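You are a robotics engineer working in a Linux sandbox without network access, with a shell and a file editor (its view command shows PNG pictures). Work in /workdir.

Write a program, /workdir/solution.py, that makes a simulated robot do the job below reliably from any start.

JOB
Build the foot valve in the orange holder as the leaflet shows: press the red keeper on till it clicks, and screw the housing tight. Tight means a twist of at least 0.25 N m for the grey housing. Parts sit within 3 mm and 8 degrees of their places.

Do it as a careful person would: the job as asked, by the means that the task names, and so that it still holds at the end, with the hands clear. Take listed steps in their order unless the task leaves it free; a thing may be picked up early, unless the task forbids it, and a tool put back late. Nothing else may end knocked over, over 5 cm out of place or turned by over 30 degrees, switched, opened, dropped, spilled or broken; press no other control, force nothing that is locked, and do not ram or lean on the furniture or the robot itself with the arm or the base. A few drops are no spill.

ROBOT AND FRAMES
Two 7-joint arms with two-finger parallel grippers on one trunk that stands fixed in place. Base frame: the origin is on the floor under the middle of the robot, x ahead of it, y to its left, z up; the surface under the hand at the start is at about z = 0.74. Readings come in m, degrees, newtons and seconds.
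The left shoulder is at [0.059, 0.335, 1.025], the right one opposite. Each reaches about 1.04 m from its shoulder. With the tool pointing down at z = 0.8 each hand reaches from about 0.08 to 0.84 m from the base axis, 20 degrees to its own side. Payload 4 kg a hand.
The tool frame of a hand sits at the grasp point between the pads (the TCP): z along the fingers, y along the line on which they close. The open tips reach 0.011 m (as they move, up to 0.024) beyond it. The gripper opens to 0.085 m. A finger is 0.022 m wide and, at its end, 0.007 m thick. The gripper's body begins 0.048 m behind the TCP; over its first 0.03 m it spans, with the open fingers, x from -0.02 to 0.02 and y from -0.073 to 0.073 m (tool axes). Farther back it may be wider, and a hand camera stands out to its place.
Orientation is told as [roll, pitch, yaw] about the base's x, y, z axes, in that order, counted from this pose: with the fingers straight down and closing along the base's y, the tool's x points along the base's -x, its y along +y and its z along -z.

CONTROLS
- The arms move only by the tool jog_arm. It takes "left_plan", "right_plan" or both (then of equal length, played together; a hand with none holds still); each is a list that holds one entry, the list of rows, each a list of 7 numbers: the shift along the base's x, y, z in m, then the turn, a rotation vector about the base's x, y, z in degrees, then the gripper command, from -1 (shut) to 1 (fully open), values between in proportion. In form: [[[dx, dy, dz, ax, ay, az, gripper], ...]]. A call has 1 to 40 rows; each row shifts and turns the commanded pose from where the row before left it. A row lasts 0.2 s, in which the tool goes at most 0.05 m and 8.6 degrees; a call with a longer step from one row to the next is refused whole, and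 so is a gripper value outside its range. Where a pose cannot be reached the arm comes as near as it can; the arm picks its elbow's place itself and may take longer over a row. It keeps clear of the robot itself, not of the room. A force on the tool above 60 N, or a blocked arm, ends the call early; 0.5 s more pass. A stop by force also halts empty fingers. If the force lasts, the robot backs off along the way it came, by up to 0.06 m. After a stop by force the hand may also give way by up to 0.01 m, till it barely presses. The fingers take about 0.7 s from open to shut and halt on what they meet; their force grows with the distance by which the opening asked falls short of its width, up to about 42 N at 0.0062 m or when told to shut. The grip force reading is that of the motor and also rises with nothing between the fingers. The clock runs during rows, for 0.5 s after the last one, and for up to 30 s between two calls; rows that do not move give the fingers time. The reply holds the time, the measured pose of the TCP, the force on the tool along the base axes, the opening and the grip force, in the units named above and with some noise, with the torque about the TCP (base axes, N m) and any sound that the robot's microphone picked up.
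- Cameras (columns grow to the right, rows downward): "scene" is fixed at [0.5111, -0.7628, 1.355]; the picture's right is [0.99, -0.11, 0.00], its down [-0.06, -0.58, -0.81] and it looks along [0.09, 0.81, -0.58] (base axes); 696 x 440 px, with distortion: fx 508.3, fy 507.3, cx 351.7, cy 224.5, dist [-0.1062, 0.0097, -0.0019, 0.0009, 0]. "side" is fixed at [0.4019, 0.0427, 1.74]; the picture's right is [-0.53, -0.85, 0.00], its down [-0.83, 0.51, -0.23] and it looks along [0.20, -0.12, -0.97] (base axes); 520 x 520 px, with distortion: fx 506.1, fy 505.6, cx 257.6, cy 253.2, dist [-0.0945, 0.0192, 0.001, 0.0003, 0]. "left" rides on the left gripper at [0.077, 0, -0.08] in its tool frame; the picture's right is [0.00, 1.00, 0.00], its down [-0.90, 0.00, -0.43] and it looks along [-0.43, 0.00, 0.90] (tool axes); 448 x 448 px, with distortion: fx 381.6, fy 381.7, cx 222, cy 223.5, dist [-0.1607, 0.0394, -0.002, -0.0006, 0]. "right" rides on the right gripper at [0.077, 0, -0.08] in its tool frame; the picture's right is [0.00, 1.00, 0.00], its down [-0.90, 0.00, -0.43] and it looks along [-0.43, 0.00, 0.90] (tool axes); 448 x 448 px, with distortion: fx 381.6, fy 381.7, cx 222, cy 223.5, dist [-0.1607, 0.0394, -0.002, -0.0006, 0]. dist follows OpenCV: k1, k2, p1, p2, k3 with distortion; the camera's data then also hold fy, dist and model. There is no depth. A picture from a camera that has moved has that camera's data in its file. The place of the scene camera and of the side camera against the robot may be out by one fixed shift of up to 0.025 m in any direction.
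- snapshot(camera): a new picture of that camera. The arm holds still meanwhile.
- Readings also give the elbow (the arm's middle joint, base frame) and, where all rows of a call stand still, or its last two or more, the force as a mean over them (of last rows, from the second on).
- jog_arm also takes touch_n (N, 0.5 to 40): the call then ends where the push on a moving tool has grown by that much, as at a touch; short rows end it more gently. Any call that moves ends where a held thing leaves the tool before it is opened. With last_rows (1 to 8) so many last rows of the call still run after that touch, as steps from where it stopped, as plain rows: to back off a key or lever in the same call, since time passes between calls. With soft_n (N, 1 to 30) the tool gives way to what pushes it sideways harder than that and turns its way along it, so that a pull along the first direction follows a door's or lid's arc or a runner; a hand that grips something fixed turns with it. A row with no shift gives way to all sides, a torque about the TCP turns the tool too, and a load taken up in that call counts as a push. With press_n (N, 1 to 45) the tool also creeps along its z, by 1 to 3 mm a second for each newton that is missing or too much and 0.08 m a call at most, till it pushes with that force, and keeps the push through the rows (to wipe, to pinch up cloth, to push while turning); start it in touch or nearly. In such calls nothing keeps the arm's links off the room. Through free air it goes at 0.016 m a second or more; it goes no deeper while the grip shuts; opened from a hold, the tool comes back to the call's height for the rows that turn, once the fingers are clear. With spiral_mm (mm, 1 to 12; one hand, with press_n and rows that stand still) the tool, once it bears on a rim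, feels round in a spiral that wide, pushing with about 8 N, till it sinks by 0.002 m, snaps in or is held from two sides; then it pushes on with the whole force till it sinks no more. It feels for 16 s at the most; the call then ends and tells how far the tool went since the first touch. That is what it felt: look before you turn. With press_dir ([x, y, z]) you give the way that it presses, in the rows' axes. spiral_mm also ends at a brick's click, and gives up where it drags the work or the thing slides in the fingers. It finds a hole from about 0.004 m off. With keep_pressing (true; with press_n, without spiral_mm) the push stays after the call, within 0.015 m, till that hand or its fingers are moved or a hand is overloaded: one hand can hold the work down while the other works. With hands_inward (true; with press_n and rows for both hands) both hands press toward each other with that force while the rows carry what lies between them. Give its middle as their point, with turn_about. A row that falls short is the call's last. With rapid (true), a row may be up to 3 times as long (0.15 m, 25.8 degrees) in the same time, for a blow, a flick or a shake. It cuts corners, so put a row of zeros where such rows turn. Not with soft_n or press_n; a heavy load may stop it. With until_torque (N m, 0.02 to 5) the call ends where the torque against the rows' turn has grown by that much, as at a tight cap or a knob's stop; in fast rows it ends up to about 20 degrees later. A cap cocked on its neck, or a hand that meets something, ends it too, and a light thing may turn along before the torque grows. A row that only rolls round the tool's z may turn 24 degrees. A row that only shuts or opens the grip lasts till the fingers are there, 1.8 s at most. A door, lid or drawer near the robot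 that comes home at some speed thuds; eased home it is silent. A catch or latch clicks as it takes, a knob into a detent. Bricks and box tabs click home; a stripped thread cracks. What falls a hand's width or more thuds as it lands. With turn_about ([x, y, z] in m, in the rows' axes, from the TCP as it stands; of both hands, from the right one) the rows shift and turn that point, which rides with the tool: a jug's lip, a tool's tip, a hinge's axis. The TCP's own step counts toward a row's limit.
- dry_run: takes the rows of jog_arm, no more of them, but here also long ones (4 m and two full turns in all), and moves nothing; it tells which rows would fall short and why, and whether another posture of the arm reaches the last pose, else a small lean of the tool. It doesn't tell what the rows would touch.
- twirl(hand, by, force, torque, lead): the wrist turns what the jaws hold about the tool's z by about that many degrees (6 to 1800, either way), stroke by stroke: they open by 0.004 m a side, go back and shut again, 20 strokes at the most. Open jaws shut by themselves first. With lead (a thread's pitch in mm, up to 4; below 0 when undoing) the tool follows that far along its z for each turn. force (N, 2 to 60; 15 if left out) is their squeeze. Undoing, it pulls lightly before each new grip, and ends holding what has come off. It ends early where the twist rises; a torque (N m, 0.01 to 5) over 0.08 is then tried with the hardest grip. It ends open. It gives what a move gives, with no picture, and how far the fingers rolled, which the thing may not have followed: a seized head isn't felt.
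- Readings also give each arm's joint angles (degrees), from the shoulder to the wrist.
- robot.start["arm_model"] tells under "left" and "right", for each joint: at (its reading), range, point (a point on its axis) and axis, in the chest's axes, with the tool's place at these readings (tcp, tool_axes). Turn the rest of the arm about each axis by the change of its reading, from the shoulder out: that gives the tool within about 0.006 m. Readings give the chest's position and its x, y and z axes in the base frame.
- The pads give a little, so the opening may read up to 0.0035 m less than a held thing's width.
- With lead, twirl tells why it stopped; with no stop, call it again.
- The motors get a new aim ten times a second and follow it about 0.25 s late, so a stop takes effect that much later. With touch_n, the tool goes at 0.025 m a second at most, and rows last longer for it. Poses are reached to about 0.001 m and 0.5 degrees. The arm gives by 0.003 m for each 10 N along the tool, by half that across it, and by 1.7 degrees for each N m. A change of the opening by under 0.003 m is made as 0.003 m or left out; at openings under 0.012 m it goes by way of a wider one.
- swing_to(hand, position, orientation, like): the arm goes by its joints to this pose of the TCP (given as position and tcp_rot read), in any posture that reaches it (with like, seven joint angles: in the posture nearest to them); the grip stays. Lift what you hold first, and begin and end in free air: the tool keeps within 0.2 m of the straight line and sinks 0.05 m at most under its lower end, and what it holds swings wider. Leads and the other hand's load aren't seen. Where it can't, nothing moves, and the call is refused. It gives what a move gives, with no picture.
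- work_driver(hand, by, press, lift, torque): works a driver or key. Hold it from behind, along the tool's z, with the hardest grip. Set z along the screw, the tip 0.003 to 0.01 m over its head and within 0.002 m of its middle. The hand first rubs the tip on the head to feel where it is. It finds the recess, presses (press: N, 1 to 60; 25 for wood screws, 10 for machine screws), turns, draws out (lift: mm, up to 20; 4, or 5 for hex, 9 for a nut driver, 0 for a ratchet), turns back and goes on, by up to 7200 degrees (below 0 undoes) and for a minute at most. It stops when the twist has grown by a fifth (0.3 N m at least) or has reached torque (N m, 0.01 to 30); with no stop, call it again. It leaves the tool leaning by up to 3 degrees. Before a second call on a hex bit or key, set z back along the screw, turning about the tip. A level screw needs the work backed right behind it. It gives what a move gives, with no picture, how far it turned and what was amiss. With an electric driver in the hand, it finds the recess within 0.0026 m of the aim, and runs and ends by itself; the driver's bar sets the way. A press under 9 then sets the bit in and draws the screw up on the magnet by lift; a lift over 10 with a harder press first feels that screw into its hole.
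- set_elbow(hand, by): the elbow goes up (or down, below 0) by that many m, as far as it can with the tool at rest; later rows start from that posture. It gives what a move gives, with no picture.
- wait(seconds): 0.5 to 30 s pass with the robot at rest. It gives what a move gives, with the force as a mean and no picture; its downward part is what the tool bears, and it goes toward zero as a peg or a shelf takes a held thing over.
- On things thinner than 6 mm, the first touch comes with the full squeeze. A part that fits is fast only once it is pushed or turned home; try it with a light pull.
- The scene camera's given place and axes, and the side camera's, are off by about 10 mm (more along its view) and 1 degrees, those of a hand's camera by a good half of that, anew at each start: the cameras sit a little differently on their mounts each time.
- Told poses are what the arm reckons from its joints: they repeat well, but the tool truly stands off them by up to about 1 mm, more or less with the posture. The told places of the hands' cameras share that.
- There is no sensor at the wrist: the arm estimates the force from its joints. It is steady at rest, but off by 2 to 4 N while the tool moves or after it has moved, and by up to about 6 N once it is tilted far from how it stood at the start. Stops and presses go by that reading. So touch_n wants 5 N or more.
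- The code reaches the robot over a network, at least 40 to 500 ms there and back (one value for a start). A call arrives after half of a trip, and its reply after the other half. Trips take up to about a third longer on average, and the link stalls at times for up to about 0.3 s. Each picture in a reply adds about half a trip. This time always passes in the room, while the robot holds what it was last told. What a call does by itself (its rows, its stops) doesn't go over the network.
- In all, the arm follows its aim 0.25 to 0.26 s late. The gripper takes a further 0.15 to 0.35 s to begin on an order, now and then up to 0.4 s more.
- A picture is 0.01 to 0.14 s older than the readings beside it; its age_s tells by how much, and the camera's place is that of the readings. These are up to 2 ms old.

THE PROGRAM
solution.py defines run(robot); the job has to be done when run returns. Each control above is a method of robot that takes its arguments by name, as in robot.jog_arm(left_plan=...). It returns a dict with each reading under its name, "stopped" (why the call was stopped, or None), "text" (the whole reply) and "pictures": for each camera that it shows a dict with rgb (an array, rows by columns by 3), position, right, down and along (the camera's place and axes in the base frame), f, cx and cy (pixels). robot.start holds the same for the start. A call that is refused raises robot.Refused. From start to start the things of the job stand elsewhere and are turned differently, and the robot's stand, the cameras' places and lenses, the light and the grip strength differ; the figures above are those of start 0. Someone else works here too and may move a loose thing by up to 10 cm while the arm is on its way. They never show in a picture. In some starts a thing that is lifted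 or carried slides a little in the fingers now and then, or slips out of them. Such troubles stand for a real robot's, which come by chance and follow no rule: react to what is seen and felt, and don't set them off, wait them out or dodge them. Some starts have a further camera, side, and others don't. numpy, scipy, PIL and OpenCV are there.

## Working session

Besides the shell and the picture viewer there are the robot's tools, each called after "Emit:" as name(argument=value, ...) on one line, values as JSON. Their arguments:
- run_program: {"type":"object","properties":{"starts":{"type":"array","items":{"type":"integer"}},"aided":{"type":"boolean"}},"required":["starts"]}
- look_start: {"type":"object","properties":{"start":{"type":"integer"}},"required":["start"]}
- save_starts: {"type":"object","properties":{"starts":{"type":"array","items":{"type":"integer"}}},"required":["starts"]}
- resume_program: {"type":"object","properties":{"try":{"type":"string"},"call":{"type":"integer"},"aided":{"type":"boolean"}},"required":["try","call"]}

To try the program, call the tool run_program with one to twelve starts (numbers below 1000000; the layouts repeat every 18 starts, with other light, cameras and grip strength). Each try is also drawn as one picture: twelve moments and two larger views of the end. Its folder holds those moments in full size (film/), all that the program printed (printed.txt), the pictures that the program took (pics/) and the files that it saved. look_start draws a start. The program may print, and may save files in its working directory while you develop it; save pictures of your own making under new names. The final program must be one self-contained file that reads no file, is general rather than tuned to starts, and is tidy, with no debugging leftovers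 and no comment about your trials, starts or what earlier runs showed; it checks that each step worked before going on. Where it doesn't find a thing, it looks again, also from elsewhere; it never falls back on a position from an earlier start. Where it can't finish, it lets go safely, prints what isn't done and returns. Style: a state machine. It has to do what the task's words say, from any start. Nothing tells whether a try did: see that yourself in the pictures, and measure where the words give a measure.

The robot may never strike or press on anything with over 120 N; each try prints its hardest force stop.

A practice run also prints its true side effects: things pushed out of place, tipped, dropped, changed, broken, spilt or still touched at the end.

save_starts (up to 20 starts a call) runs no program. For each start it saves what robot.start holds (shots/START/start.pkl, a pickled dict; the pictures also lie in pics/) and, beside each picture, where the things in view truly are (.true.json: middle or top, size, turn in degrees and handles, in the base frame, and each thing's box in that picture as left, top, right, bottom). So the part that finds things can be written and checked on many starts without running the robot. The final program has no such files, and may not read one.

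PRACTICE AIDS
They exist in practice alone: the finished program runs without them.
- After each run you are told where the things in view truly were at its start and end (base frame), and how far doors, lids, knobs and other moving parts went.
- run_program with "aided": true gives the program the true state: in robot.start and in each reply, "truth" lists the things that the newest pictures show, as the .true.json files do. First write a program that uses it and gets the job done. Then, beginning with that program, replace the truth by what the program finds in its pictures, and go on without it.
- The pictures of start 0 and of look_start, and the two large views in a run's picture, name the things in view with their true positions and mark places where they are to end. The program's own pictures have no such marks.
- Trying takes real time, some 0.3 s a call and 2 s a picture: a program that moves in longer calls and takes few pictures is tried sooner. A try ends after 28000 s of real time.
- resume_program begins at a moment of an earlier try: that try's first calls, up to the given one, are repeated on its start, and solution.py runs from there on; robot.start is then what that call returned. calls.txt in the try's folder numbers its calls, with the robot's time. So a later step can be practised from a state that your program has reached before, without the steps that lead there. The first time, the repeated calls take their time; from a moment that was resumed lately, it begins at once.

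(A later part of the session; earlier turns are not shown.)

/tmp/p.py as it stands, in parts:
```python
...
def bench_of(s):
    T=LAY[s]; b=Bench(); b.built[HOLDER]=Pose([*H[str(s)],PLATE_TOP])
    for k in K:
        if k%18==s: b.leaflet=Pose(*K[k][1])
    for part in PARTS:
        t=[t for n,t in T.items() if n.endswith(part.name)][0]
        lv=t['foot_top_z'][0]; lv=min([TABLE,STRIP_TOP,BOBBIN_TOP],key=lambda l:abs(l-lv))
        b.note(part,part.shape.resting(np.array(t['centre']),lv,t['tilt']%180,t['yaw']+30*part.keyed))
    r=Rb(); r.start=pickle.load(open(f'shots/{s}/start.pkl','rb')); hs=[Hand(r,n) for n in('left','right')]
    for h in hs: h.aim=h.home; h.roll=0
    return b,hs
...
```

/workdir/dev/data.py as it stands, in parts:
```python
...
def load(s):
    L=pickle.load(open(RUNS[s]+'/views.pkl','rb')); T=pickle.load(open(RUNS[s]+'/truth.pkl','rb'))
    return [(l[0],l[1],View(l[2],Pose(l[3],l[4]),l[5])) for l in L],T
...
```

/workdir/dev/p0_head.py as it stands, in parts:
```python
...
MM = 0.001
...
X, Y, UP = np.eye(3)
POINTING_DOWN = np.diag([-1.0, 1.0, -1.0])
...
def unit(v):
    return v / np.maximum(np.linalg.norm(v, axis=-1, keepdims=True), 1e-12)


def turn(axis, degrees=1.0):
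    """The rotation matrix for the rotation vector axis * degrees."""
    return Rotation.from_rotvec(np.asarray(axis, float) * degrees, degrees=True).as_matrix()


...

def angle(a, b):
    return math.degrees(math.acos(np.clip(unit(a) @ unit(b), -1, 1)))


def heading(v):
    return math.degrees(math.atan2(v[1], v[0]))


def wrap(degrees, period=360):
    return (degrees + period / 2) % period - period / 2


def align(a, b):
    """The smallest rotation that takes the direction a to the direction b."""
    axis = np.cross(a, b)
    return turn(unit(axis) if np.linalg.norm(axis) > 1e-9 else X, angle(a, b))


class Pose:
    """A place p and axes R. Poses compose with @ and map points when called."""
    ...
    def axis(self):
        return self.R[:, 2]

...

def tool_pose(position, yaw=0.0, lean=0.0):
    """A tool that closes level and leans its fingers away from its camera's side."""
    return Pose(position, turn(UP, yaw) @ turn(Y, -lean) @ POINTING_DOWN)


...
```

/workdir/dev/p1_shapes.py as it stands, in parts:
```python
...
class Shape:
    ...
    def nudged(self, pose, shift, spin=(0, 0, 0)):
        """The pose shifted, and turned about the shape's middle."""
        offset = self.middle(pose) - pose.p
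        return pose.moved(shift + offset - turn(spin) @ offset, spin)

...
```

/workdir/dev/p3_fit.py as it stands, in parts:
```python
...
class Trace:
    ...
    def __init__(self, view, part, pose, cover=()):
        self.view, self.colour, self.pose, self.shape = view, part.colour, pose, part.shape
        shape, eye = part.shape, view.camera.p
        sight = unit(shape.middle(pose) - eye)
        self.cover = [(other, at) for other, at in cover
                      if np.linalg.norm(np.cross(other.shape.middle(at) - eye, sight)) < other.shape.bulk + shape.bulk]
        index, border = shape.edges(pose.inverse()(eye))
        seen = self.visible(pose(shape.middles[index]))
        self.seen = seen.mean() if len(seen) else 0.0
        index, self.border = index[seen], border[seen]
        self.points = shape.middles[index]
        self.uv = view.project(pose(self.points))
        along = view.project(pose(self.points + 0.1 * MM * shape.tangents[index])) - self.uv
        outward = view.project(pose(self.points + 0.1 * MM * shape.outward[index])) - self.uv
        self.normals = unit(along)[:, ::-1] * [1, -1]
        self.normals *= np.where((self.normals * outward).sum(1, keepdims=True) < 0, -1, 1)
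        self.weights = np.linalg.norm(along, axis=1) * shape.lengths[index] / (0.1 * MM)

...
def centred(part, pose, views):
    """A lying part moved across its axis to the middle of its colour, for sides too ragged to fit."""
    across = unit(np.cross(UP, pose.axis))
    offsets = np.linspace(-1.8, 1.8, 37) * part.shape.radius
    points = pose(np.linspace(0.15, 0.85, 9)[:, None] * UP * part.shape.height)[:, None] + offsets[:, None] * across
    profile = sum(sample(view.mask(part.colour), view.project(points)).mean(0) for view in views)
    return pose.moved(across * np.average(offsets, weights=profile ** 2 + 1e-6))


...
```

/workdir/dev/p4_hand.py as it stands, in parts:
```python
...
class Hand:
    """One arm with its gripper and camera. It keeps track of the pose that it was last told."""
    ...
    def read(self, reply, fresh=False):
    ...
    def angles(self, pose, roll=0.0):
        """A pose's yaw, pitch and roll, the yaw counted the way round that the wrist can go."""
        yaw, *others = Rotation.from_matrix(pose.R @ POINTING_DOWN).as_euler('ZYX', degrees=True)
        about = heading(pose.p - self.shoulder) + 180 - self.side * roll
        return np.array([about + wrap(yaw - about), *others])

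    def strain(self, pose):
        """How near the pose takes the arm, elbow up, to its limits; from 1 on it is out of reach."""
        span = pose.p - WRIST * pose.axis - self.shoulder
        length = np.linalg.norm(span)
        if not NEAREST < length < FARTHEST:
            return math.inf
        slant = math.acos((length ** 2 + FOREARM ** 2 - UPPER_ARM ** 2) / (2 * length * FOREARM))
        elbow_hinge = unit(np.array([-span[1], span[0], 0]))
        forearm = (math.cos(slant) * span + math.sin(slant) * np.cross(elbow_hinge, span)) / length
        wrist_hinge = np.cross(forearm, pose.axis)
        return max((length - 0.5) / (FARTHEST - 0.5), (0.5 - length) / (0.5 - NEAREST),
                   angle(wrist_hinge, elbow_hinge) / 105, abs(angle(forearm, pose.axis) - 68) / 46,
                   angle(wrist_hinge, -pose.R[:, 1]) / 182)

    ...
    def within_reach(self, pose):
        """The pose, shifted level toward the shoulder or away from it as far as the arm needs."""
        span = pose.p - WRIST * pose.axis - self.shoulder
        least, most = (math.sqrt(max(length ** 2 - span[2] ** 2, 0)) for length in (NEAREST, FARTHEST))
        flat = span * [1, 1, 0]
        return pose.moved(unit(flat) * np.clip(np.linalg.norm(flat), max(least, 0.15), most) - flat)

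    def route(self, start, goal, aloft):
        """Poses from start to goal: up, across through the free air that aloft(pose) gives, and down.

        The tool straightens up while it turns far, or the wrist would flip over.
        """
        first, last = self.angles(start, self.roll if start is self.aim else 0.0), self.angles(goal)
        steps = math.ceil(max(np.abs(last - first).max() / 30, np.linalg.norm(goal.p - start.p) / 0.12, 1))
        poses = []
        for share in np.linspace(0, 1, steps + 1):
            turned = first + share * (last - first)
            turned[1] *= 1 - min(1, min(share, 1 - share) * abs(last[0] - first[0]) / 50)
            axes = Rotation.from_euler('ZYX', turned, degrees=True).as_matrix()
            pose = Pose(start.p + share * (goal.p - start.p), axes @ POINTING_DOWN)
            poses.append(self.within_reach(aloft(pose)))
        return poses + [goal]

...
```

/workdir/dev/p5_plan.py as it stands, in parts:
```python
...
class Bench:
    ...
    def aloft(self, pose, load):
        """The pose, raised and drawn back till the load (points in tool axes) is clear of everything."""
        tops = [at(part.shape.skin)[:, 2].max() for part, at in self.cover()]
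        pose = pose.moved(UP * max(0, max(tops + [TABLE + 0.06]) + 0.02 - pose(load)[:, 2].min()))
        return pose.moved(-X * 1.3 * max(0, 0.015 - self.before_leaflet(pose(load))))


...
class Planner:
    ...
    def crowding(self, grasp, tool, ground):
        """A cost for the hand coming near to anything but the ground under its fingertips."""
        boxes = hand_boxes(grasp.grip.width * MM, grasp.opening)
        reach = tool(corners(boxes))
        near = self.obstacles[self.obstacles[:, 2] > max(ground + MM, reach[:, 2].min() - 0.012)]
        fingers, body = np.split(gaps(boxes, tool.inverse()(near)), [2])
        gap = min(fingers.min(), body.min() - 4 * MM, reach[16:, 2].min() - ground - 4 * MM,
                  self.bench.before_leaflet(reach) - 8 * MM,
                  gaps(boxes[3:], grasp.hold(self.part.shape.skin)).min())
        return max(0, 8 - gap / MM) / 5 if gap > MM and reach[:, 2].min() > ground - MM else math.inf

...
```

View /tmp/a.png

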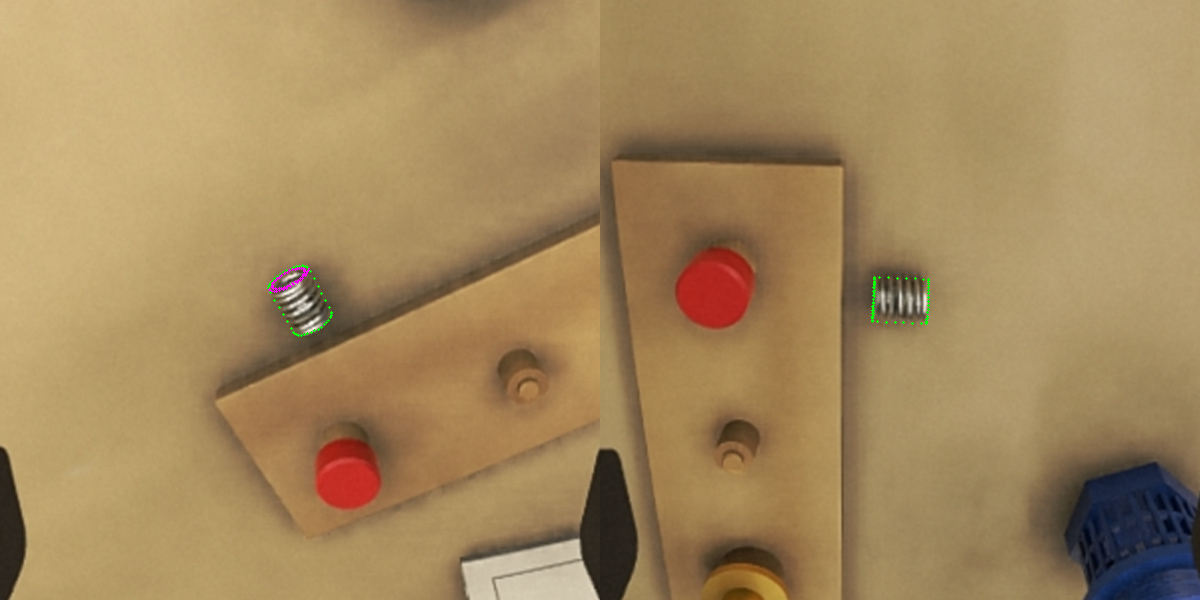

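```bash
cd /workdir; python - <<'E'
p='dev/p0_head.py'; s=open(p).read()
s=s.replace("return Rotation.from_rotvec(np.asarray(axis, float) * degrees, degrees=True).as_matrix()","return cv2.Rodrigues(np.asarray(axis, float) * math.radians(degrees))[0]")
s=s.replace('''def angle(a, b):
    return math.degrees(math.acos(np.clip(unit(a) @ unit(b), -1, 1)))
''','''def cross(a, b):
    return np.array([a[1] * b[2] - a[2] * b[1], a[2] * b[0] - a[0] * b[2], a[0] * b[1] - a[1] * b[0]])


def angle(a, b):
    return math.degrees(math.atan2(math.hypot(*cross(a, b)), a @ b))
''')
s=s.replace("axis = np.cross(a, b)","axis = cross(a, b)")
s=s.replace('''def tool_pose(position, yaw=0.0, lean=0.0):
    """A tool that closes level and leans its fingers away from its camera's side."""
    return Pose(position, turn(UP, yaw) @ turn(Y, -lean) @ POINTING_DOWN)
''','''def tool_pose(position, yaw=0.0, lean=0.0, bank=0.0):
    """A tool that leans its fingers away from its camera's side; without bank it closes level."""
    return Pose(position, turn(UP, yaw) @ turn(X, bank) @ turn(Y, -lean) @ POINTING_DOWN)
''')
open(p,'w').write(s)
p='dev/p3_fit.py'; s=open(p).read()
s=s.replace("np.cross(other.shape","cross(other.shape").replace("np.cross(UP, pose.axis)","cross(UP, pose.axis)")
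s=s.replace('''    """A lying part moved across its axis to the middle of its colour, for sides too ragged to fit."""
''','''    """A lying coil, top toward the robot, moved across to the middle of its colour: its sides are ragged."""
    pose = part.shape.nudged(pose, 0, 180 * UP * (pose.axis[0] > 0))
''')
open(p,'w').write(s)
p='dev/p4_hand.py'; s=open(p).read()
s=s.replace("np.cross(","cross(")
s=s.replace('''        """A pose's yaw, pitch and roll, the yaw counted the way round that the wrist can go."""
        yaw, *others = Rotation.from_matrix(pose.R @ POINTING_DOWN).as_euler('ZYX', degrees=True)
        about = heading(pose.p - self.shoulder) + 180 - self.side * roll
        return np.array([about + wrap(yaw - about), *others])
''','''        """A pose's yaw, lean and bank, the yaw counted the way round that the wrist can go."""
        about = heading(pose.p - self.shoulder) + 180 - self.side * roll
        yaw = about + wrap(heading(pose.R[:, 1]) - 90 - about)
        return np.array([yaw, heading(-pose.R[2, ::-2]), 90 - angle(pose.R[:, 1], UP)])
''')
s=s.replace('''            axes = Rotation.from_euler('ZYX', turned, degrees=True).as_matrix()
            pose = Pose(start.p + share * (goal.p - start.p), axes @ POINTING_DOWN)
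            poses.append(self.within_reach(aloft(pose)))
''','''            poses.append(self.within_reach(aloft(tool_pose(start.p + share * (goal.p - start.p), *turned))))
''')
s=s.replace("elbow_hinge = unit(np.array([-span[1], span[0], 0]))","elbow_hinge = cross(UP, span) / math.hypot(*span[:2])")
open(p,'w').write(s)
p='dev/p5_plan.py'; s=open(p).read()
s=s.replace("reach[16:, 2].min() - ground - 4 * MM","reach[16:24, 2].min() - ground - 2 * MM,\n                  reach[24:, 2].min() - ground - 12 * MM")
open(p,'w').write(s)
E
python - <<'E'
exec(open('/workdir/dev/lib.py').read())
class R: start=pickle.load(open('/workdir/shots/0/start.pkl','rb'))
h=Hand(R,'left')
for a in[(180,20,10),(100,-80,0),(250,-100,-15)]: print(h.angles(tool_pose([.5,.3,1],*a)))
E
sed -i "s/t\['yaw'\]+30\*part.keyed/t['yaw']+30*part.keyed+90*(part is SPRING)/" /tmp/p.py; time python /tmp/p.py | grep -v "\[[0-9 .]* 0\.  *-*0\.\] st 0.[0-8]. cr 0.0 phi 0 fit"
```

```text
[180.  20.  10.]
[100. -80.   0.]
[ 250. -100.  -15.]
layout 0
  strainer left  w41 o59 [185.  -0.   0.] st 0.34 cr 0.0 phi 0 fit [0.62 0.05 0.84] [195.  -0.   0.] st 0.64 c 0.0 t 0.4
  seat     right w6 o24 [193. -15.   0.] st 0.85 cr 0.0 phi 15 fit [0.62 0.05 0.87] [165. -15.   0.] st 0.65 c 0.6 t 0.2
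  disc     left  w32 o50 [122.  -0.   0.] st 0.43 cr 0.0 phi 0 fit [0.62 0.05 0.88] [180.  -0.   0.] st 0.68 c 0.0 t 0.2
  flange   left  w14 o32 [136. -10.   0.] st 0.83 cr 0.0 phi 10 fit [0.62 0.05 0.89] [180. -10.   0.] st 0.47 c 0.4 t 0.4
  spring   right w12 o30 [178.  -5.   0.] st 0.61 cr 0.0 phi 5 fit [0.62 0.05 0.89] [195.  -5.   0.] st 0.78 c 0.2 t 0.3
  keeper   right w18 o36 [241.  -5.   0.] st 0.81 cr 0.0 phi 5 fit [0.62 0.05 0.89] [195.  -5.   0.] st 0.78 c 0.2 t 0.2
  o-ring   left  w50 o68 [122.  -0.   0.] st 0.51 cr 0.0 phi 0 fit [0.62 0.05 0.84] [180.  -0.   0.] st 0.63 c 0.0 t 0.2
  housing  right w52 o70 [47. -0.  0.] st 0.88 cr 0.0 phi 90 down [0.45 0.04 0.78] [180.  -0.   0.] st 0.47 c 6.2 t 6.1
  housing  right w52 o70 [360.  35.   0.] st 0.81 cr 0.0 phi 55 down [0.43 0.05 0.78] [150. -55.   0.] st 0.81 c 2.5 t 13.2
  housing  left  w38 o56 [180.  -0.   0.] st 0.49 cr 0.0 phi 0 fit [0.62 0.05 0.91] [180.  -0.   0.] st 0.71 c 0.0 t 0.5
layout 1
  strainer right w41 o59 [180.  -0.   0.] st 0.70 cr 0.0 phi 0 fit [ 0.52 -0.05  0.84] [210.  -0.   0.] st 0.31 c 0.1 t 0.4
  seat     right w6 o24 [212.  -0.   0.] st 0.68 cr 0.0 phi 0 fit [ 0.52 -0.05  0.87] [180.  -0.   0.] st 0.26 c 0.0 t 0.2
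  disc     right w32 o50 [134.  -0.   0.] st 0.78 cr 0.0 phi 0 fit [ 0.52 -0.05  0.88] [180.  -0.   0.] st 0.28 c 0.0 t 0.2
  flange   right w14 o32 [209.  -0.   0.] st 0.39 cr 0.0 phi 0 fit [ 0.52 -0.05  0.89] [180.  -0.   0.] st 0.29 c 0.0 t 0.3
  spring   right w12 o30 [183.  -0.   0.] st 0.89 cr 0.0 phi 0 fit [ 0.52 -0.05  0.89] [180.  -0.   0.] st 0.29 c 0.0 t 0.1
  keeper   right w18 o36 [224.  -0.   0.] st 0.50 cr 0.0 phi 0 fit [ 0.52 -0.05  0.89] [180.  -0.   0.] st 0.28 c 0.0 t 0.2
  o-ring   left  w50 o68 [134.  -0.   0.] st 0.64 cr 0.0 phi 0 fit [ 0.52 -0.05  0.84] [180.  -0.   0.] st 0.51 c 0.0 t 0.2
  housing  right w52 o70 [139.  35.   0.] st 0.13 cr 0.0 phi 55 down [0.36 0.05 0.78] [150. -55.   0.] st 0.83 c 2.5 t 9.7
  housing  right w38 o56 [180.  -0.   0.] st 0.49 cr 0.0 phi 0 fit [ 0.52 -0.05  0.91] [180.  -0.   0.] st 0.31 c 0.0 t 0.4
layout 2
  strainer left  w41 o59 [176.  -0.   0.] st 0.64 cr 0.0 phi 0 fit [0.52 0.06 0.84] [180.  -0.   0.] st 0.30 c 0.0 t 0.3
  seat     left  w6 o24 [179.  -0.   0.] st 0.70 cr 0.0 phi 0 fit [0.52 0.06 0.87] [180.  -0.   0.] st 0.27 c 0.0 t 0.2
  disc     left  w32 o50 [222.  -0.   0.] st 0.69 cr 0.0 phi 0 fit [0.52 0.06 0.88] [180.  -0.   0.] st 0.28 c 0.0 t 0.2
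  flange   right w14 o32 [161.  -0.   0.] st 0.65 cr 0.0 phi 0 fit [0.52 0.06 0.89] [180.  -0.   0.] st 0.56 c 0.0 t 0.3
  spring   right w12 o30 [185.  -0.   0.] st 0.45 cr 0.0 phi 0 fit [0.52 0.06 0.89] [180.  -0.   0.] st 0.56 c 0.0 t 0.2
  keeper   right w18 o36 [146.  -0.   0.] st 0.69 cr 0.0 phi 0 fit [0.52 0.06 0.89] [180.  -0.   0.] st 0.56 c 0.0 t 0.2
  o-ring   left  w50 o68 [222.  -0.   0.] st 0.70 cr 0.0 phi 0 fit [0.52 0.06 0.84] [180.  -0.   0.] st 0.32 c 0.0 t 0.2
  housing  right w52 o70 [298.  35.   0.] st 0.48 cr 0.0 phi 55 down [ 0.5  -0.11  0.78] [120. -55.   0.] st 0.81 c 2.5 t 9.0
layout 3
  strainer left  w41 o59 [182.  -0.   0.] st 0.37 cr 0.0 phi 0 fit [0.56 0.05 0.84] [180.  -0.   0.] st 0.40 c 0.0 t 0.3
  seat     right w6 o24 [187.  -0.   0.] st 0.65 cr 0.0 phi 0 fit [0.56 0.05 0.87] [180.  -0.   0.] st 0.66 c 0.0 t 0.2
  disc     left  w32 o50 [237.  -0.   0.] st 0.67 cr 0.0 phi 0 fit [0.56 0.05 0.88] [180.  -0.   0.] st 0.45 c 0.0 t 0.2
  flange   right w14 o32 [188.  -0.   0.] st 0.66 cr 0.0 phi 0 fit [0.56 0.05 0.89] [180.  -0.   0.] st 0.68 c 0.0 t 0.3
  spring   right w12 o30 [173.  -0.   0.] st 0.44 cr 0.0 phi 0 fit [0.56 0.05 0.89] [180.  -0.   0.] st 0.68 c 0.0 t 0.1
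  keeper   right w18 o36 [203.  -0.   0.] st 0.43 cr 0.0 phi 0 fit [0.56 0.05 0.89] [180.  -0.   0.] st 0.68 c 0.0 t 0.2
  o-ring   left  w50 o68 [237.  -0.   0.] st 0.64 cr 0.0 phi 0 fit [0.56 0.05 0.84] [180.  -0.   0.] st 0.39 c 0.0 t 0.2
  housing  left  w52 o70 [ 7. 35.  0.] st 0.67 cr 0.0 phi 55 down [ 0.4  -0.05  0.78] [210. -55.   0.] st 0.82 c 2.5 t 14.3
  housing  left  w38 o56 [180.  -0.  -0.] st 0.42 cr 0.0 phi 0 fit [0.56 0.05 0.91] [180.  -0.  -0.] st 0.48 c 0.0 t 0.4
layout 4
  strainer right w41 o59 [201. -10.   0.] st 0.86 cr 0.0 phi 10 fit [ 0.62 -0.06  0.84] [195. -10.   0.] st 0.44 c 0.4 t 0.3
  seat     right w6 o24 [173.  -0.   0.] st 0.47 cr 0.0 phi 0 fit [ 0.62 -0.06  0.87] [180.  -0.   0.] st 0.64 c 0.0 t 0.2
  disc     left  w32 o50 [130.  -5.   0.] st 0.53 cr 0.0 phi 5 fit [ 0.62 -0.06  0.88] [165.  -5.   0.] st 0.80 c 0.3 t 0.3
  flange   right w14 o32 [219.  -0.   0.] st 0.60 cr 0.0 phi 0 fit [ 0.62 -0.06  0.89] [180.  -0.   0.] st 0.66 c 0.0 t 0.3
  spring   right w12 o30 [186.  -0.   0.] st 0.74 cr 0.0 phi 0 fit [ 0.62 -0.06  0.89] [180.  -0.   0.] st 0.66 c 0.0 t 0.2
  keeper   right w18 o36 [234.  -0.   0.] st 0.49 cr 0.0 phi 0 fit [ 0.62 -0.06  0.89] [180.  -0.   0.] st 0.66 c 0.0 t 0.2
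  o-ring   left  w50 o68 [130.  -0.   0.] st 0.47 cr 0.0 phi 0 fit [ 0.62 -0.06  0.84] [180.  -0.   0.] st 0.87 c 0.3 t 0.2
  housing  left  w52 o70 [244.  35.   0.] st 0.52 cr 0.0 phi 55 down [ 0.43 -0.09  0.78] [210. -55.   0.] st 0.78 c 2.5 t 10.7
  housing  right w38 o56 [180.  -0.  -0.] st 0.54 cr 0.0 phi 0 fit [ 0.62 -0.06  0.91] [180.  -0.  -0.] st 0.68 c 0.0 t 0.4
layout 5
  strainer left  w41 o59 [183.  -0.   0.] st 0.91 cr 0.0 phi 0 fit [0.56 0.06 0.84] [165.  -0.   0.] st 0.40 c 0.0 t 0.3
  seat     right w6 o24 [182.  -0.   0.] st 0.42 cr 0.0 phi 0 fit [0.56 0.06 0.87] [180.  -0.   0.] st 0.72 c 0.0 t 0.2
  disc     left  w32 o50 [204.  -0.   0.] st 0.46 cr 0.0 phi 0 fit [0.56 0.06 0.88] [180.  -0.   0.] st 0.45 c 0.0 t 0.2
  flange   right w14 o32 [154.  -0.   0.] st 0.70 cr 0.0 phi 0 fit [0.56 0.06 0.89] [180.  -0.   0.] st 0.74 c 0.0 t 0.3
  spring   right w12 o30 [196.  -0.   0.] st 0.79 cr 0.8 phi 0 fit [0.56 0.06 0.89] [180.  -0.   0.] st 0.74 c 0.0 t 0.3
  keeper   right w18 o36 [139.  -0.   0.] st 0.68 cr 0.0 phi 0 fit [0.56 0.06 0.89] [180.  -0.   0.] st 0.74 c 0.0 t 0.2
  o-ring   left  w50 o68 [204.  -0.   0.] st 0.59 cr 0.0 phi 0 fit [0.56 0.06 0.84] [180.  -0.   0.] st 0.40 c 0.0 t 0.2
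  housing  left  w52 o70 [29. 35.  0.] st 0.47 cr 0.0 phi 55 down [0.4  0.03 0.78] [240. -55.   0.] st 0.83 c 2.5 t 11.7
  housing  left  w38 o56 [180.  -0.   0.] st 0.55 cr 0.0 phi 0 fit [0.56 0.06 0.91] [180.  -0.   0.] st 0.48 c 0.0 t 0.4
layout 6
  strainer left  w41 o59 [182.  -0.   0.] st 0.56 cr 0.0 phi 0 fit [0.66 0.05 0.84] [165.  -0.   0.] st 0.75 c 0.0 t 0.4
  seat     right w6 o24 [181. -10.   0.] st 0.58 cr 0.0 phi 10 fit [0.66 0.05 0.87] [195. -10.   0.] st 0.79 c 0.4 t 0.4
  disc     left  w32 o50 [227.  -0.   0.] st 0.74 cr 0.0 phi 0 fit [0.66 0.05 0.88] [180.  -0.   0.] st 0.79 c 0.0 t 0.2
  flange   right w14 o32 [212. -10.   0.] st 0.67 cr 0.0 phi 10 fit [0.66 0.05 0.89] [210. -10.   0.] st 0.80 c 0.5 t 0.6
  spring   left  w12 o30 [171. -20.   0.] st 0.84 cr 0.0 phi 20 fit [0.65 0.05 0.89] [165. -20.   0.] st 0.62 c 0.8 t 0.2
  keeper   right w18 o36 [227. -10.   0.] st 0.47 cr 0.0 phi 10 fit [0.66 0.05 0.89] [210. -10.   0.] st 0.79 c 0.5 t 0.7
  o-ring   left  w50 o68 [227.  -0.   0.] st 0.79 cr 0.0 phi 0 fit [0.66 0.05 0.84] [180.  -0.   0.] st 0.74 c 0.0 t 0.2
  housing  right w38 o56 [ 91.  30. -30.] st 0.74 cr 0.0 phi 60 down [ 0.5  -0.03  0.82] [120. -60.   0.] st 0.77 c 2.7 t 4.5
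  housing  left  w38 o56 [180.  -0.   0.] st 0.39 cr 0.0 phi 0 fit [0.66 0.05 0.91] [180.  -0.   0.] st 0.82 c 0.2 t 0.4
layout 7
  strainer left  w41 o59 [183.  -0.   0.] st 0.42 cr 0.0 phi 0 fit [ 0.52 -0.01  0.84] [180.  -0.   0.] st 0.40 c 0.0 t 0.4
  seat     right w6 o24 [174.  -0.   0.] st 0.40 cr 0.0 phi 0 fit [ 0.52 -0.01  0.87] [180.  -0.   0.] st 0.37 c 0.0 t 0.2
  disc     left  w32 o50 [217.  -0.   0.] st 0.47 cr 0.0 phi 0 fit [ 0.52 -0.01  0.88] [180.  -0.   0.] st 0.44 c 0.0 t 0.2
  flange   right w14 o32 [157.  -0.   0.] st 0.35 cr 0.0 phi 0 fit [ 0.52 -0.01  0.89] [180.  -0.   0.] st 0.40 c 0.0 t 0.3
  spring   right w12 o30 [184.  -0.   0.] st 0.67 cr 0.0 phi 0 fit [ 0.52 -0.01  0.89] [180.  -0.   0.] st 0.39 c 0.0 t 0.1
  keeper   right w18 o36 [142.  -0.   0.] st 0.40 cr 0.0 phi 0 fit [ 0.52 -0.01  0.89] [180.  -0.   0.] st 0.39 c 0.0 t 0.2
  o-ring   left  w50 o68 [217.  -0.   0.] st 0.45 cr 0.0 phi 0 fit [ 0.52 -0.01  0.84] [180.  -0.   0.] st 0.39 c 0.0 t 0.2
  housing  right w52 o70 [109.  35.   0.] st 0.41 cr 0.0 phi 55 down [0.36 0.09 0.78] [150. -55.   0.] st 0.80 c 2.5 t 11.1
  housing  left  w38 o56 [180.  -0.   0.] st 0.68 cr 0.0 phi 0 fit [ 0.52 -0.01  0.91] [180.  -0.   0.] st 0.48 c 0.0 t 0.4
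layout 8
  strainer left  w41 o59 [183.  -0.   0.] st 0.46 cr 0.0 phi 0 fit [0.62 0.13 0.84] [165.  -0.   0.] st 0.47 c 0.0 t 0.4
  seat     left  w6 o24 [180.  -0.   0.] st 0.50 cr 0.0 phi 0 fit [0.62 0.13 0.87] [180.  -0.   0.] st 0.50 c 0.0 t 0.2
  disc     left  w32 o50 [229.  -0.   0.] st 0.52 cr 0.0 phi 0 fit [0.62 0.13 0.88] [180.  -0.   0.] st 0.52 c 0.0 t 0.2
  flange   left  w14 o32 [237.  -0.   0.] st 0.92 cr 0.0 phi 0 fit [0.62 0.13 0.89] [180.  -0.   0.] st 0.53 c 0.0 t 0.3
  spring   left  w12 o30 [178.  -5.   0.] st 0.81 cr 0.4 phi 85 fit [0.63 0.15 0.87] [255.  85.   0.] st 0.82 c 3.6 t 0.2
  keeper   right w18 o36 [237. -10.   0.] st 0.67 cr 0.0 phi 10 fit [0.62 0.13 0.89] [210. -10.   0.] st 0.87 c 0.8 t 1.1
  o-ring   left  w50 o68 [229.  -0.   0.] st 0.59 cr 0.0 phi 0 fit [0.62 0.13 0.84] [180.  -0.   0.] st 0.47 c 0.0 t 0.2
  housing  right w52 o70 [332.  35.   0.] st 0.43 cr 0.0 phi 55 down [0.46 0.24 0.78] [180. -55.   0.] st 0.71 c 2.5 t 9.3
  housing  left  w38 o56 [180.  -0.   0.] st 0.63 cr 0.0 phi 0 fit [0.62 0.13 0.91] [180.  -0.   0.] st 0.55 c 0.0 t 0.4
layout 9
  strainer right w41 o59 [197. -10.   0.] st 0.90 cr 0.0 phi 10 fit [0.62 0.04 0.84] [165. -10.   0.] st 0.66 c 0.4 t 0.3
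  seat     left  w6 o24 [172.  -5.   0.] st 0.88 cr 0.0 phi 5 fit [0.62 0.04 0.87] [180.  -5.   0.] st 0.57 c 0.2 t 0.2
  disc     left  w32 o50 [238.  -0.   0.] st 0.66 cr 0.0 phi 0 fit [0.62 0.04 0.88] [180.  -0.   0.] st 0.69 c 0.0 t 0.2
  flange   right w14 o32 [222.  -0.   0.] st 0.86 cr 0.0 phi 0 fit [0.62 0.04 0.89] [180.  -0.   0.] st 0.87 c 0.3 t 0.3
  spring   right w12 o30 [176.  -0.   0.] st 0.46 cr 0.0 phi 0 fit [0.62 0.04 0.89] [180.  -0.   0.] st 0.87 c 0.3 t 0.2
  keeper   right w18 o36 [237.  -0.   0.] st 0.67 cr 0.0 phi 0 fit [0.62 0.04 0.89] [180.  -0.   0.] st 0.87 c 0.3 t 0.2
  o-ring   left  w50 o68 [238.  -0.   0.] st 0.61 cr 0.0 phi 0 fit [0.62 0.04 0.84] [180.  -0.   0.] st 0.65 c 0.0 t 0.2
  housing  right w52 o70 [95. 35.  0.] st 0.34 cr 0.0 phi 55 down [0.53 0.2  0.78] [180. -55.   0.] st 0.77 c 2.5 t 8.1
  housing  left  w38 o56 [180.  -0.   0.] st 0.44 cr 0.0 phi 0 fit [0.62 0.04 0.91] [180.  -0.   0.] st 0.72 c 0.0 t 0.4
layout 10
  strainer left  w41 o59 [186.  -0.   0.] st 0.42 cr 0.0 phi 0 fit [0.62 0.05 0.84] [180.  -0.   0.] st 0.66 c 0.0 t 0.3
  seat     left  w6 o24 [184.  -0.   0.] st 0.37 cr 0.0 phi 0 fit [0.62 0.05 0.87] [180.  -0.   0.] st 0.68 c 0.0 t 0.2
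  disc     left  w32 o50 [129.  -0.   0.] st 0.86 cr 0.0 phi 0 fit [0.62 0.05 0.88] [180.  -0.   0.] st 0.70 c 0.0 t 0.2
  flange   right w14 o32 [201.  -5.   0.] st 0.91 cr 0.0 phi 5 fit [0.62 0.05 0.89] [195.  -5.   0.] st 0.79 c 0.2 t 0.3
  spring   right w12 o30 [195. -15.   0.] st 0.83 cr 0.0 phi 15 fit [0.62 0.05 0.89] [165. -15.   0.] st 0.66 c 0.6 t 0.2
  keeper   right w18 o36 [216.  -5.   0.] st 0.62 cr 0.0 phi 5 fit [0.62 0.05 0.89] [195.  -5.   0.] st 0.78 c 0.2 t 0.3
  o-ring   left  w50 o68 [129.  -0.   0.] st 0.72 cr 0.0 phi 0 fit [0.62 0.05 0.84] [180.  -0.   0.] st 0.65 c 0.0 t 0.2
  housing  left  w52 o70 [ 2. 35.  0.] st 0.72 cr 0.0 phi 55 down [ 0.57 -0.13  0.78] [210. -55.   0.] st 0.71 c 2.5 t 8.8
  housing  left  w38 o56 [180.  -0.  -0.] st 0.90 cr 0.0 phi 0 fit [0.62 0.05 0.91] [180.  -0.  -0.] st 0.73 c 0.0 t 0.5
layout 11
  strainer left  w41 o59 [187.  -0.   0.] st 0.35 cr 0.0 phi 0 fit [0.57 0.06 0.84] [165.  -0.   0.] st 0.37 c 0.0 t 0.3
  seat     right w6 o24 [176.  -0.   0.] st 0.38 cr 0.0 phi 0 fit [0.57 0.06 0.87] [180.  -0.   0.] st 0.71 c 0.0 t 0.2
  disc     left  w32 o50 [152.  -0.   0.] st 0.62 cr 0.0 phi 0 fit [0.57 0.06 0.88] [180.  -0.   0.] st 0.42 c 0.0 t 0.2
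  flange   left  w14 o32 [148.  -0.   0.] st 0.75 cr 0.0 phi 0 fit [0.57 0.06 0.89] [180.  -0.   0.] st 0.43 c 0.0 t 0.3
  spring   left  w12 o30 [184.  -0.   0.] st 0.46 cr 0.0 phi 0 fit [0.57 0.06 0.89] [180.  -0.   0.] st 0.43 c 0.0 t 0.1
  keeper   right w18 o36 [133.  -0.   0.] st 0.47 cr 0.0 phi 0 fit [0.57 0.06 0.89] [180.  -0.   0.] st 0.72 c 0.0 t 0.2
  o-ring   left  w50 o68 [152.  -0.   0.] st 0.78 cr 0.0 phi 0 fit [0.57 0.06 0.84] [180.  -0.   0.] st 0.37 c 0.0 t 0.2
  housing  right w52 o70 [259.  35.   0.] st 0.22 cr 0.0 phi 55 down [0.4  0.05 0.78] [150. -55.   0.] st 0.82 c 2.5 t 13.3
  housing  right w38 o56 [180.  -0.   0.] st 0.42 cr 0.0 phi 0 fit [0.57 0.06 0.91] [180.  -0.   0.] st 0.75 c 0.0 t 0.4
layout 12
  strainer left  w41 o59 [176.  -0.   0.] st 0.58 cr 0.0 phi 0 fit [0.56 0.04 0.84] [195.  -0.   0.] st 0.45 c 0.0 t 0.4
  seat     left  w6 o24 [174.  -0.   0.] st 0.57 cr 0.0 phi 0 fit [0.56 0.04 0.87] [180.  -0.   0.] st 0.48 c 0.0 t 0.2
  disc     left  w32 o50 [233.  -0.   0.] st 0.49 cr 0.0 phi 0 fit [0.56 0.04 0.88] [180.  -0.   0.] st 0.49 c 0.0 t 0.2
  flange   right w14 o32 [227.  -0.   0.] st 0.56 cr 0.0 phi 0 fit [0.56 0.04 0.89] [180.  -0.   0.] st 0.68 c 0.0 t 0.3
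  spring   right w12 o30 [186.  -5.   0.] st 0.83 cr 0.0 phi 5 fit [0.56 0.04 0.89] [180.  -5.   0.] st 0.58 c 0.2 t 0.1
  keeper   right w18 o36 [227.  -0.   0.] st 0.36 cr 0.0 phi 0 fit [0.56 0.04 0.89] [180.  -0.   0.] st 0.68 c 0.0 t 0.2
  o-ring   left  w50 o68 [233.  -0.   0.] st 0.49 cr 0.0 phi 0 fit [0.56 0.04 0.84] [180.  -0.   0.] st 0.44 c 0.0 t 0.2
  housing  right w38 o56 [357.  15.   0.] st 0.97 cr 0.0 phi 75 down [0.39 0.05 0.82] [150. -75.   0.] st 0.85 c 3.4 t 3.7
  housing  left  w38 o56 [180.  -0.   0.] st 0.55 cr 0.0 phi 0 fit [0.56 0.04 0.91] [180.  -0.   0.] st 0.52 c 0.0 t 0.4
layout 13
  strainer right w41 o59 [180.  -0.   0.] st 0.62 cr 0.0 phi 0 fit [ 0.51 -0.    0.84] [180.  -0.   0.] st 0.35 c 0.0 t 0.4
  seat     right w6 o24 [173.  -0.   0.] st 0.67 cr 0.0 phi 0 fit [ 0.51 -0.    0.87] [180.  -0.   0.] st 0.38 c 0.0 t 0.2
  disc     left  w32 o50 [131.  -0.   0.] st 0.40 cr 0.0 phi 0 fit [ 0.51 -0.    0.88] [180.  -0.   0.] st 0.40 c 0.0 t 0.2
  flange   right w14 o32 [154.  -0.   0.] st 0.36 cr 0.0 phi 0 fit [ 0.51 -0.    0.89] [180.  -0.   0.] st 0.41 c 0.0 t 0.3
  spring   right w12 o30 [178.  -0.   0.] st 0.58 cr 0.0 phi 0 fit [ 0.51 -0.    0.89] [180.  -0.   0.] st 0.41 c 0.0 t 0.1
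  keeper   right w18 o36 [139.  -0.   0.] st 0.38 cr 0.0 phi 0 fit [ 0.51 -0.    0.89] [180.  -0.   0.] st 0.40 c 0.0 t 0.2
  o-ring   left  w50 o68 [131.  -0.   0.] st 0.53 cr 0.0 phi 0 fit [ 0.51 -0.    0.84] [180.  -0.   0.] st 0.35 c 0.0 t 0.2
  housing  left  w38 o56 [78.  0.  0.] st 0.47 cr 0.0 phi 90 down [ 0.34 -0.12  0.78] [180.   0.   0.] st 0.49 c 6.2 t 12.4
  housing  left  w52 o70 [ 0. 35.  0.] st 0.65 cr 0.0 phi 55 down [ 0.36 -0.13  0.78] [210. -55.   0.] st 0.77 c 2.5 t 12.8
  housing  left  w38 o56 [180.  -0.   0.] st 0.31 cr 0.0 phi 0 fit [ 0.51 -0.    0.91] [180.  -0.   0.] st 0.43 c 0.0 t 0.4
layout 14
  strainer left  w41 o59 [175.  -0.   0.] st 0.60 cr 0.0 phi 0 fit [0.61 0.15 0.84] [210.  -0.   0.] st 0.45 c 0.1 t 0.3
  seat     left  w6 o24 [168.  -5.   0.] st 0.92 cr 0.0 phi 5 fit [0.61 0.15 0.87] [180.  -5.   0.] st 0.36 c 0.2 t 0.2
  disc     left  w32 o50 [237.  -0.   0.] st 0.75 cr 0.0 phi 0 fit [0.61 0.15 0.88] [180.  -0.   0.] st 0.49 c 0.0 t 0.2
  flange   left  w14 o32 [195.  -0.   0.] st 0.66 cr 0.0 phi 0 fit [0.61 0.15 0.89] [180.  -0.   0.] st 0.50 c 0.0 t 0.3
  spring   left  w12 o30 [129. -10.   0.] st 0.93 cr 0.0 phi 10 fit [0.61 0.15 0.89] [180. -10.   0.] st 0.39 c 0.4 t 0.2
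  keeper   left  w18 o36 [210.  -0.   0.] st 0.69 cr 0.0 phi 0 fit [0.61 0.15 0.89] [180.  -0.   0.] st 0.50 c 0.0 t 0.4
  o-ring   left  w50 o68 [237.  -0.   0.] st 0.73 cr 0.0 phi 0 fit [0.61 0.15 0.84] [180.  -0.   0.] st 0.44 c 0.0 t 0.2
  housing  right w52 o70 [63. 35.  0.] st 0.64 cr 0.0 phi 55 down [0.43 0.16 0.78] [180. -55.   0.] st 0.80 c 2.5 t 6.8
  housing  left  w38 o56 [180.  -0.  -0.] st 0.63 cr 0.0 phi 0 fit [0.61 0.15 0.91] [180.  -0.   0.] st 0.52 c 0.0 t 0.4
layout 15
  strainer left  w41 o59 [181.  -0.   0.] st 0.63 cr 0.0 phi 0 fit [0.62 0.1  0.84] [165.  -0.   0.] st 0.53 c 0.0 t 0.3
  seat     left  w6 o24 [180.  -0.   0.] st 0.43 cr 0.0 phi 0 fit [0.62 0.1  0.87] [180.  -0.   0.] st 0.56 c 0.0 t 0.2
  disc     left  w32 o50 [144.  -0.   0.] st 0.80 cr 0.0 phi 0 fit [0.62 0.1  0.88] [180.  -0.   0.] st 0.57 c 0.0 t 0.2
  flange   left  w14 o32 [223.  -0.   0.] st 0.68 cr 0.0 phi 0 fit [0.62 0.1  0.89] [180.  -0.   0.] st 0.58 c 0.0 t 0.4
  spring   right w12 o30 [179. -10.   0.] st 0.75 cr 0.0 phi 10 fit [0.61 0.1  0.89] [210. -10.   0.] st 0.78 c 0.5 t 0.6
  keeper   left  w18 o36 [118.  -5.   0.] st 0.84 cr 0.0 phi 5 fit [0.62 0.1  0.89] [180.  -5.   0.] st 0.46 c 0.2 t 0.6
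  o-ring   left  w50 o68 [144.  -0.   0.] st 0.60 cr 0.0 phi 0 fit [0.62 0.1  0.84] [180.  -0.   0.] st 0.52 c 0.0 t 0.2
  housing  right w52 o70 [304.  35.   0.] st 0.73 cr 0.0 phi 55 down [0.43 0.12 0.78] [180. -55.   0.] st 0.84 c 2.5 t 6.5
  housing  left  w38 o56 [180.  -0.   0.] st 0.59 cr 0.0 phi 0 fit [0.62 0.1  0.91] [180.  -0.   0.] st 0.60 c 0.0 t 0.4
layout 16
  strainer left  w41 o59 [174.  -0.   0.] st 0.47 cr 0.0 phi 0 fit [0.62 0.   0.84] [195.  -0.   0.] st 0.73 c 0.0 t 0.4
  seat     right w6 o24 [183.  -0.   0.] st 0.84 cr 0.0 phi 0 fit [0.62 0.   0.87] [180.  -0.   0.] st 0.77 c 0.0 t 0.2
  disc     left  w32 o50 [124.  -0.   0.] st 0.36 cr 0.0 phi 0 fit [0.62 0.   0.88] [180.  -0.   0.] st 0.77 c 0.0 t 0.2
  flange   right w14 o32 [225.  -0.   0.] st 0.70 cr 0.0 phi 0 fit [0.62 0.   0.89] [180.  -0.   0.] st 0.79 c 0.0 t 0.3
  spring   right w12 o30 [187.  -0.   0.] st 0.87 cr 0.0 phi 0 fit [0.62 0.   0.89] [180.  -0.   0.] st 0.79 c 0.0 t 0.1
  keeper   right w18 o36 [240.  -0.   0.] st 0.57 cr 0.0 phi 0 fit [0.62 0.   0.89] [180.  -0.   0.] st 0.78 c 0.0 t 0.2
  o-ring   left  w50 o68 [124.  -0.   0.] st 0.44 cr 0.0 phi 0 fit [0.62 0.   0.84] [180.  -0.   0.] st 0.73 c 0.0 t 0.2
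  housing  left  w52 o70 [257.  35.   0.] st 0.54 cr 0.0 phi 55 down [ 0.43 -0.01  0.78] [210. -55.   0.] st 0.84 c 2.5 t 10.9
  housing  left  w38 o56 [180.  -0.  -0.] st 0.43 cr 0.0 phi 0 fit [0.62 0.   0.91] [180.  -0.  -0.] st 0.80 c 0.1 t 0.4
layout 17
  strainer left  w41 o59 [187.  -0.   0.] st 0.61 cr 0.0 phi 0 fit [0.61 0.09 0.84] [180.  -0.   0.] st 0.52 c 0.0 t 0.4
  seat     right w6 o24 [201. -10.   0.] st 0.86 cr 0.0 phi 10 fit [0.61 0.09 0.87] [180. -10.   0.] st 0.75 c 0.4 t 0.2
  disc     left  w32 o50 [232.  -0.   0.] st 0.40 cr 0.0 phi 0 fit [0.61 0.09 0.88] [180.  -0.   0.] st 0.57 c 0.0 t 0.2
  flange   left  w14 o32 [220.  -0.   0.] st 0.90 cr 0.0 phi 0 fit [0.61 0.09 0.89] [180.  -0.   0.] st 0.58 c 0.0 t 0.4
  spring   left  w12 o30 [173.  -5.   0.] st 0.90 cr 0.0 phi 5 fit [0.61 0.09 0.89] [180.  -5.   0.] st 0.46 c 0.2 t 0.2
  keeper   right w18 o36 [235.  -5.   0.] st 0.41 cr 0.0 phi 5 fit [0.61 0.09 0.89] [210.  -5.   0.] st 0.84 c 0.5 t 0.7
  o-ring   left  w50 o68 [232.  -0.   0.] st 0.42 cr 0.0 phi 0 fit [0.61 0.09 0.84] [180.  -0.   0.] st 0.52 c 0.0 t 0.2
  housing  left  w52 o70 [209.  30.   0.] st 0.54 cr 0.0 phi 60 down [0.43 0.07 0.78] [240. -60.   0.] st 0.84 c 3.3 t 12.1
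  housing  left  w38 o56 [180.  -0.  -0.] st 0.55 cr 0.0 phi 0 fit [0.61 0.09 0.91] [180.  -0.  -0.] st 0.60 c 0.0 t 0.4
real	3m54.859s
user	3m34.011s
sys	0m21.005s
```

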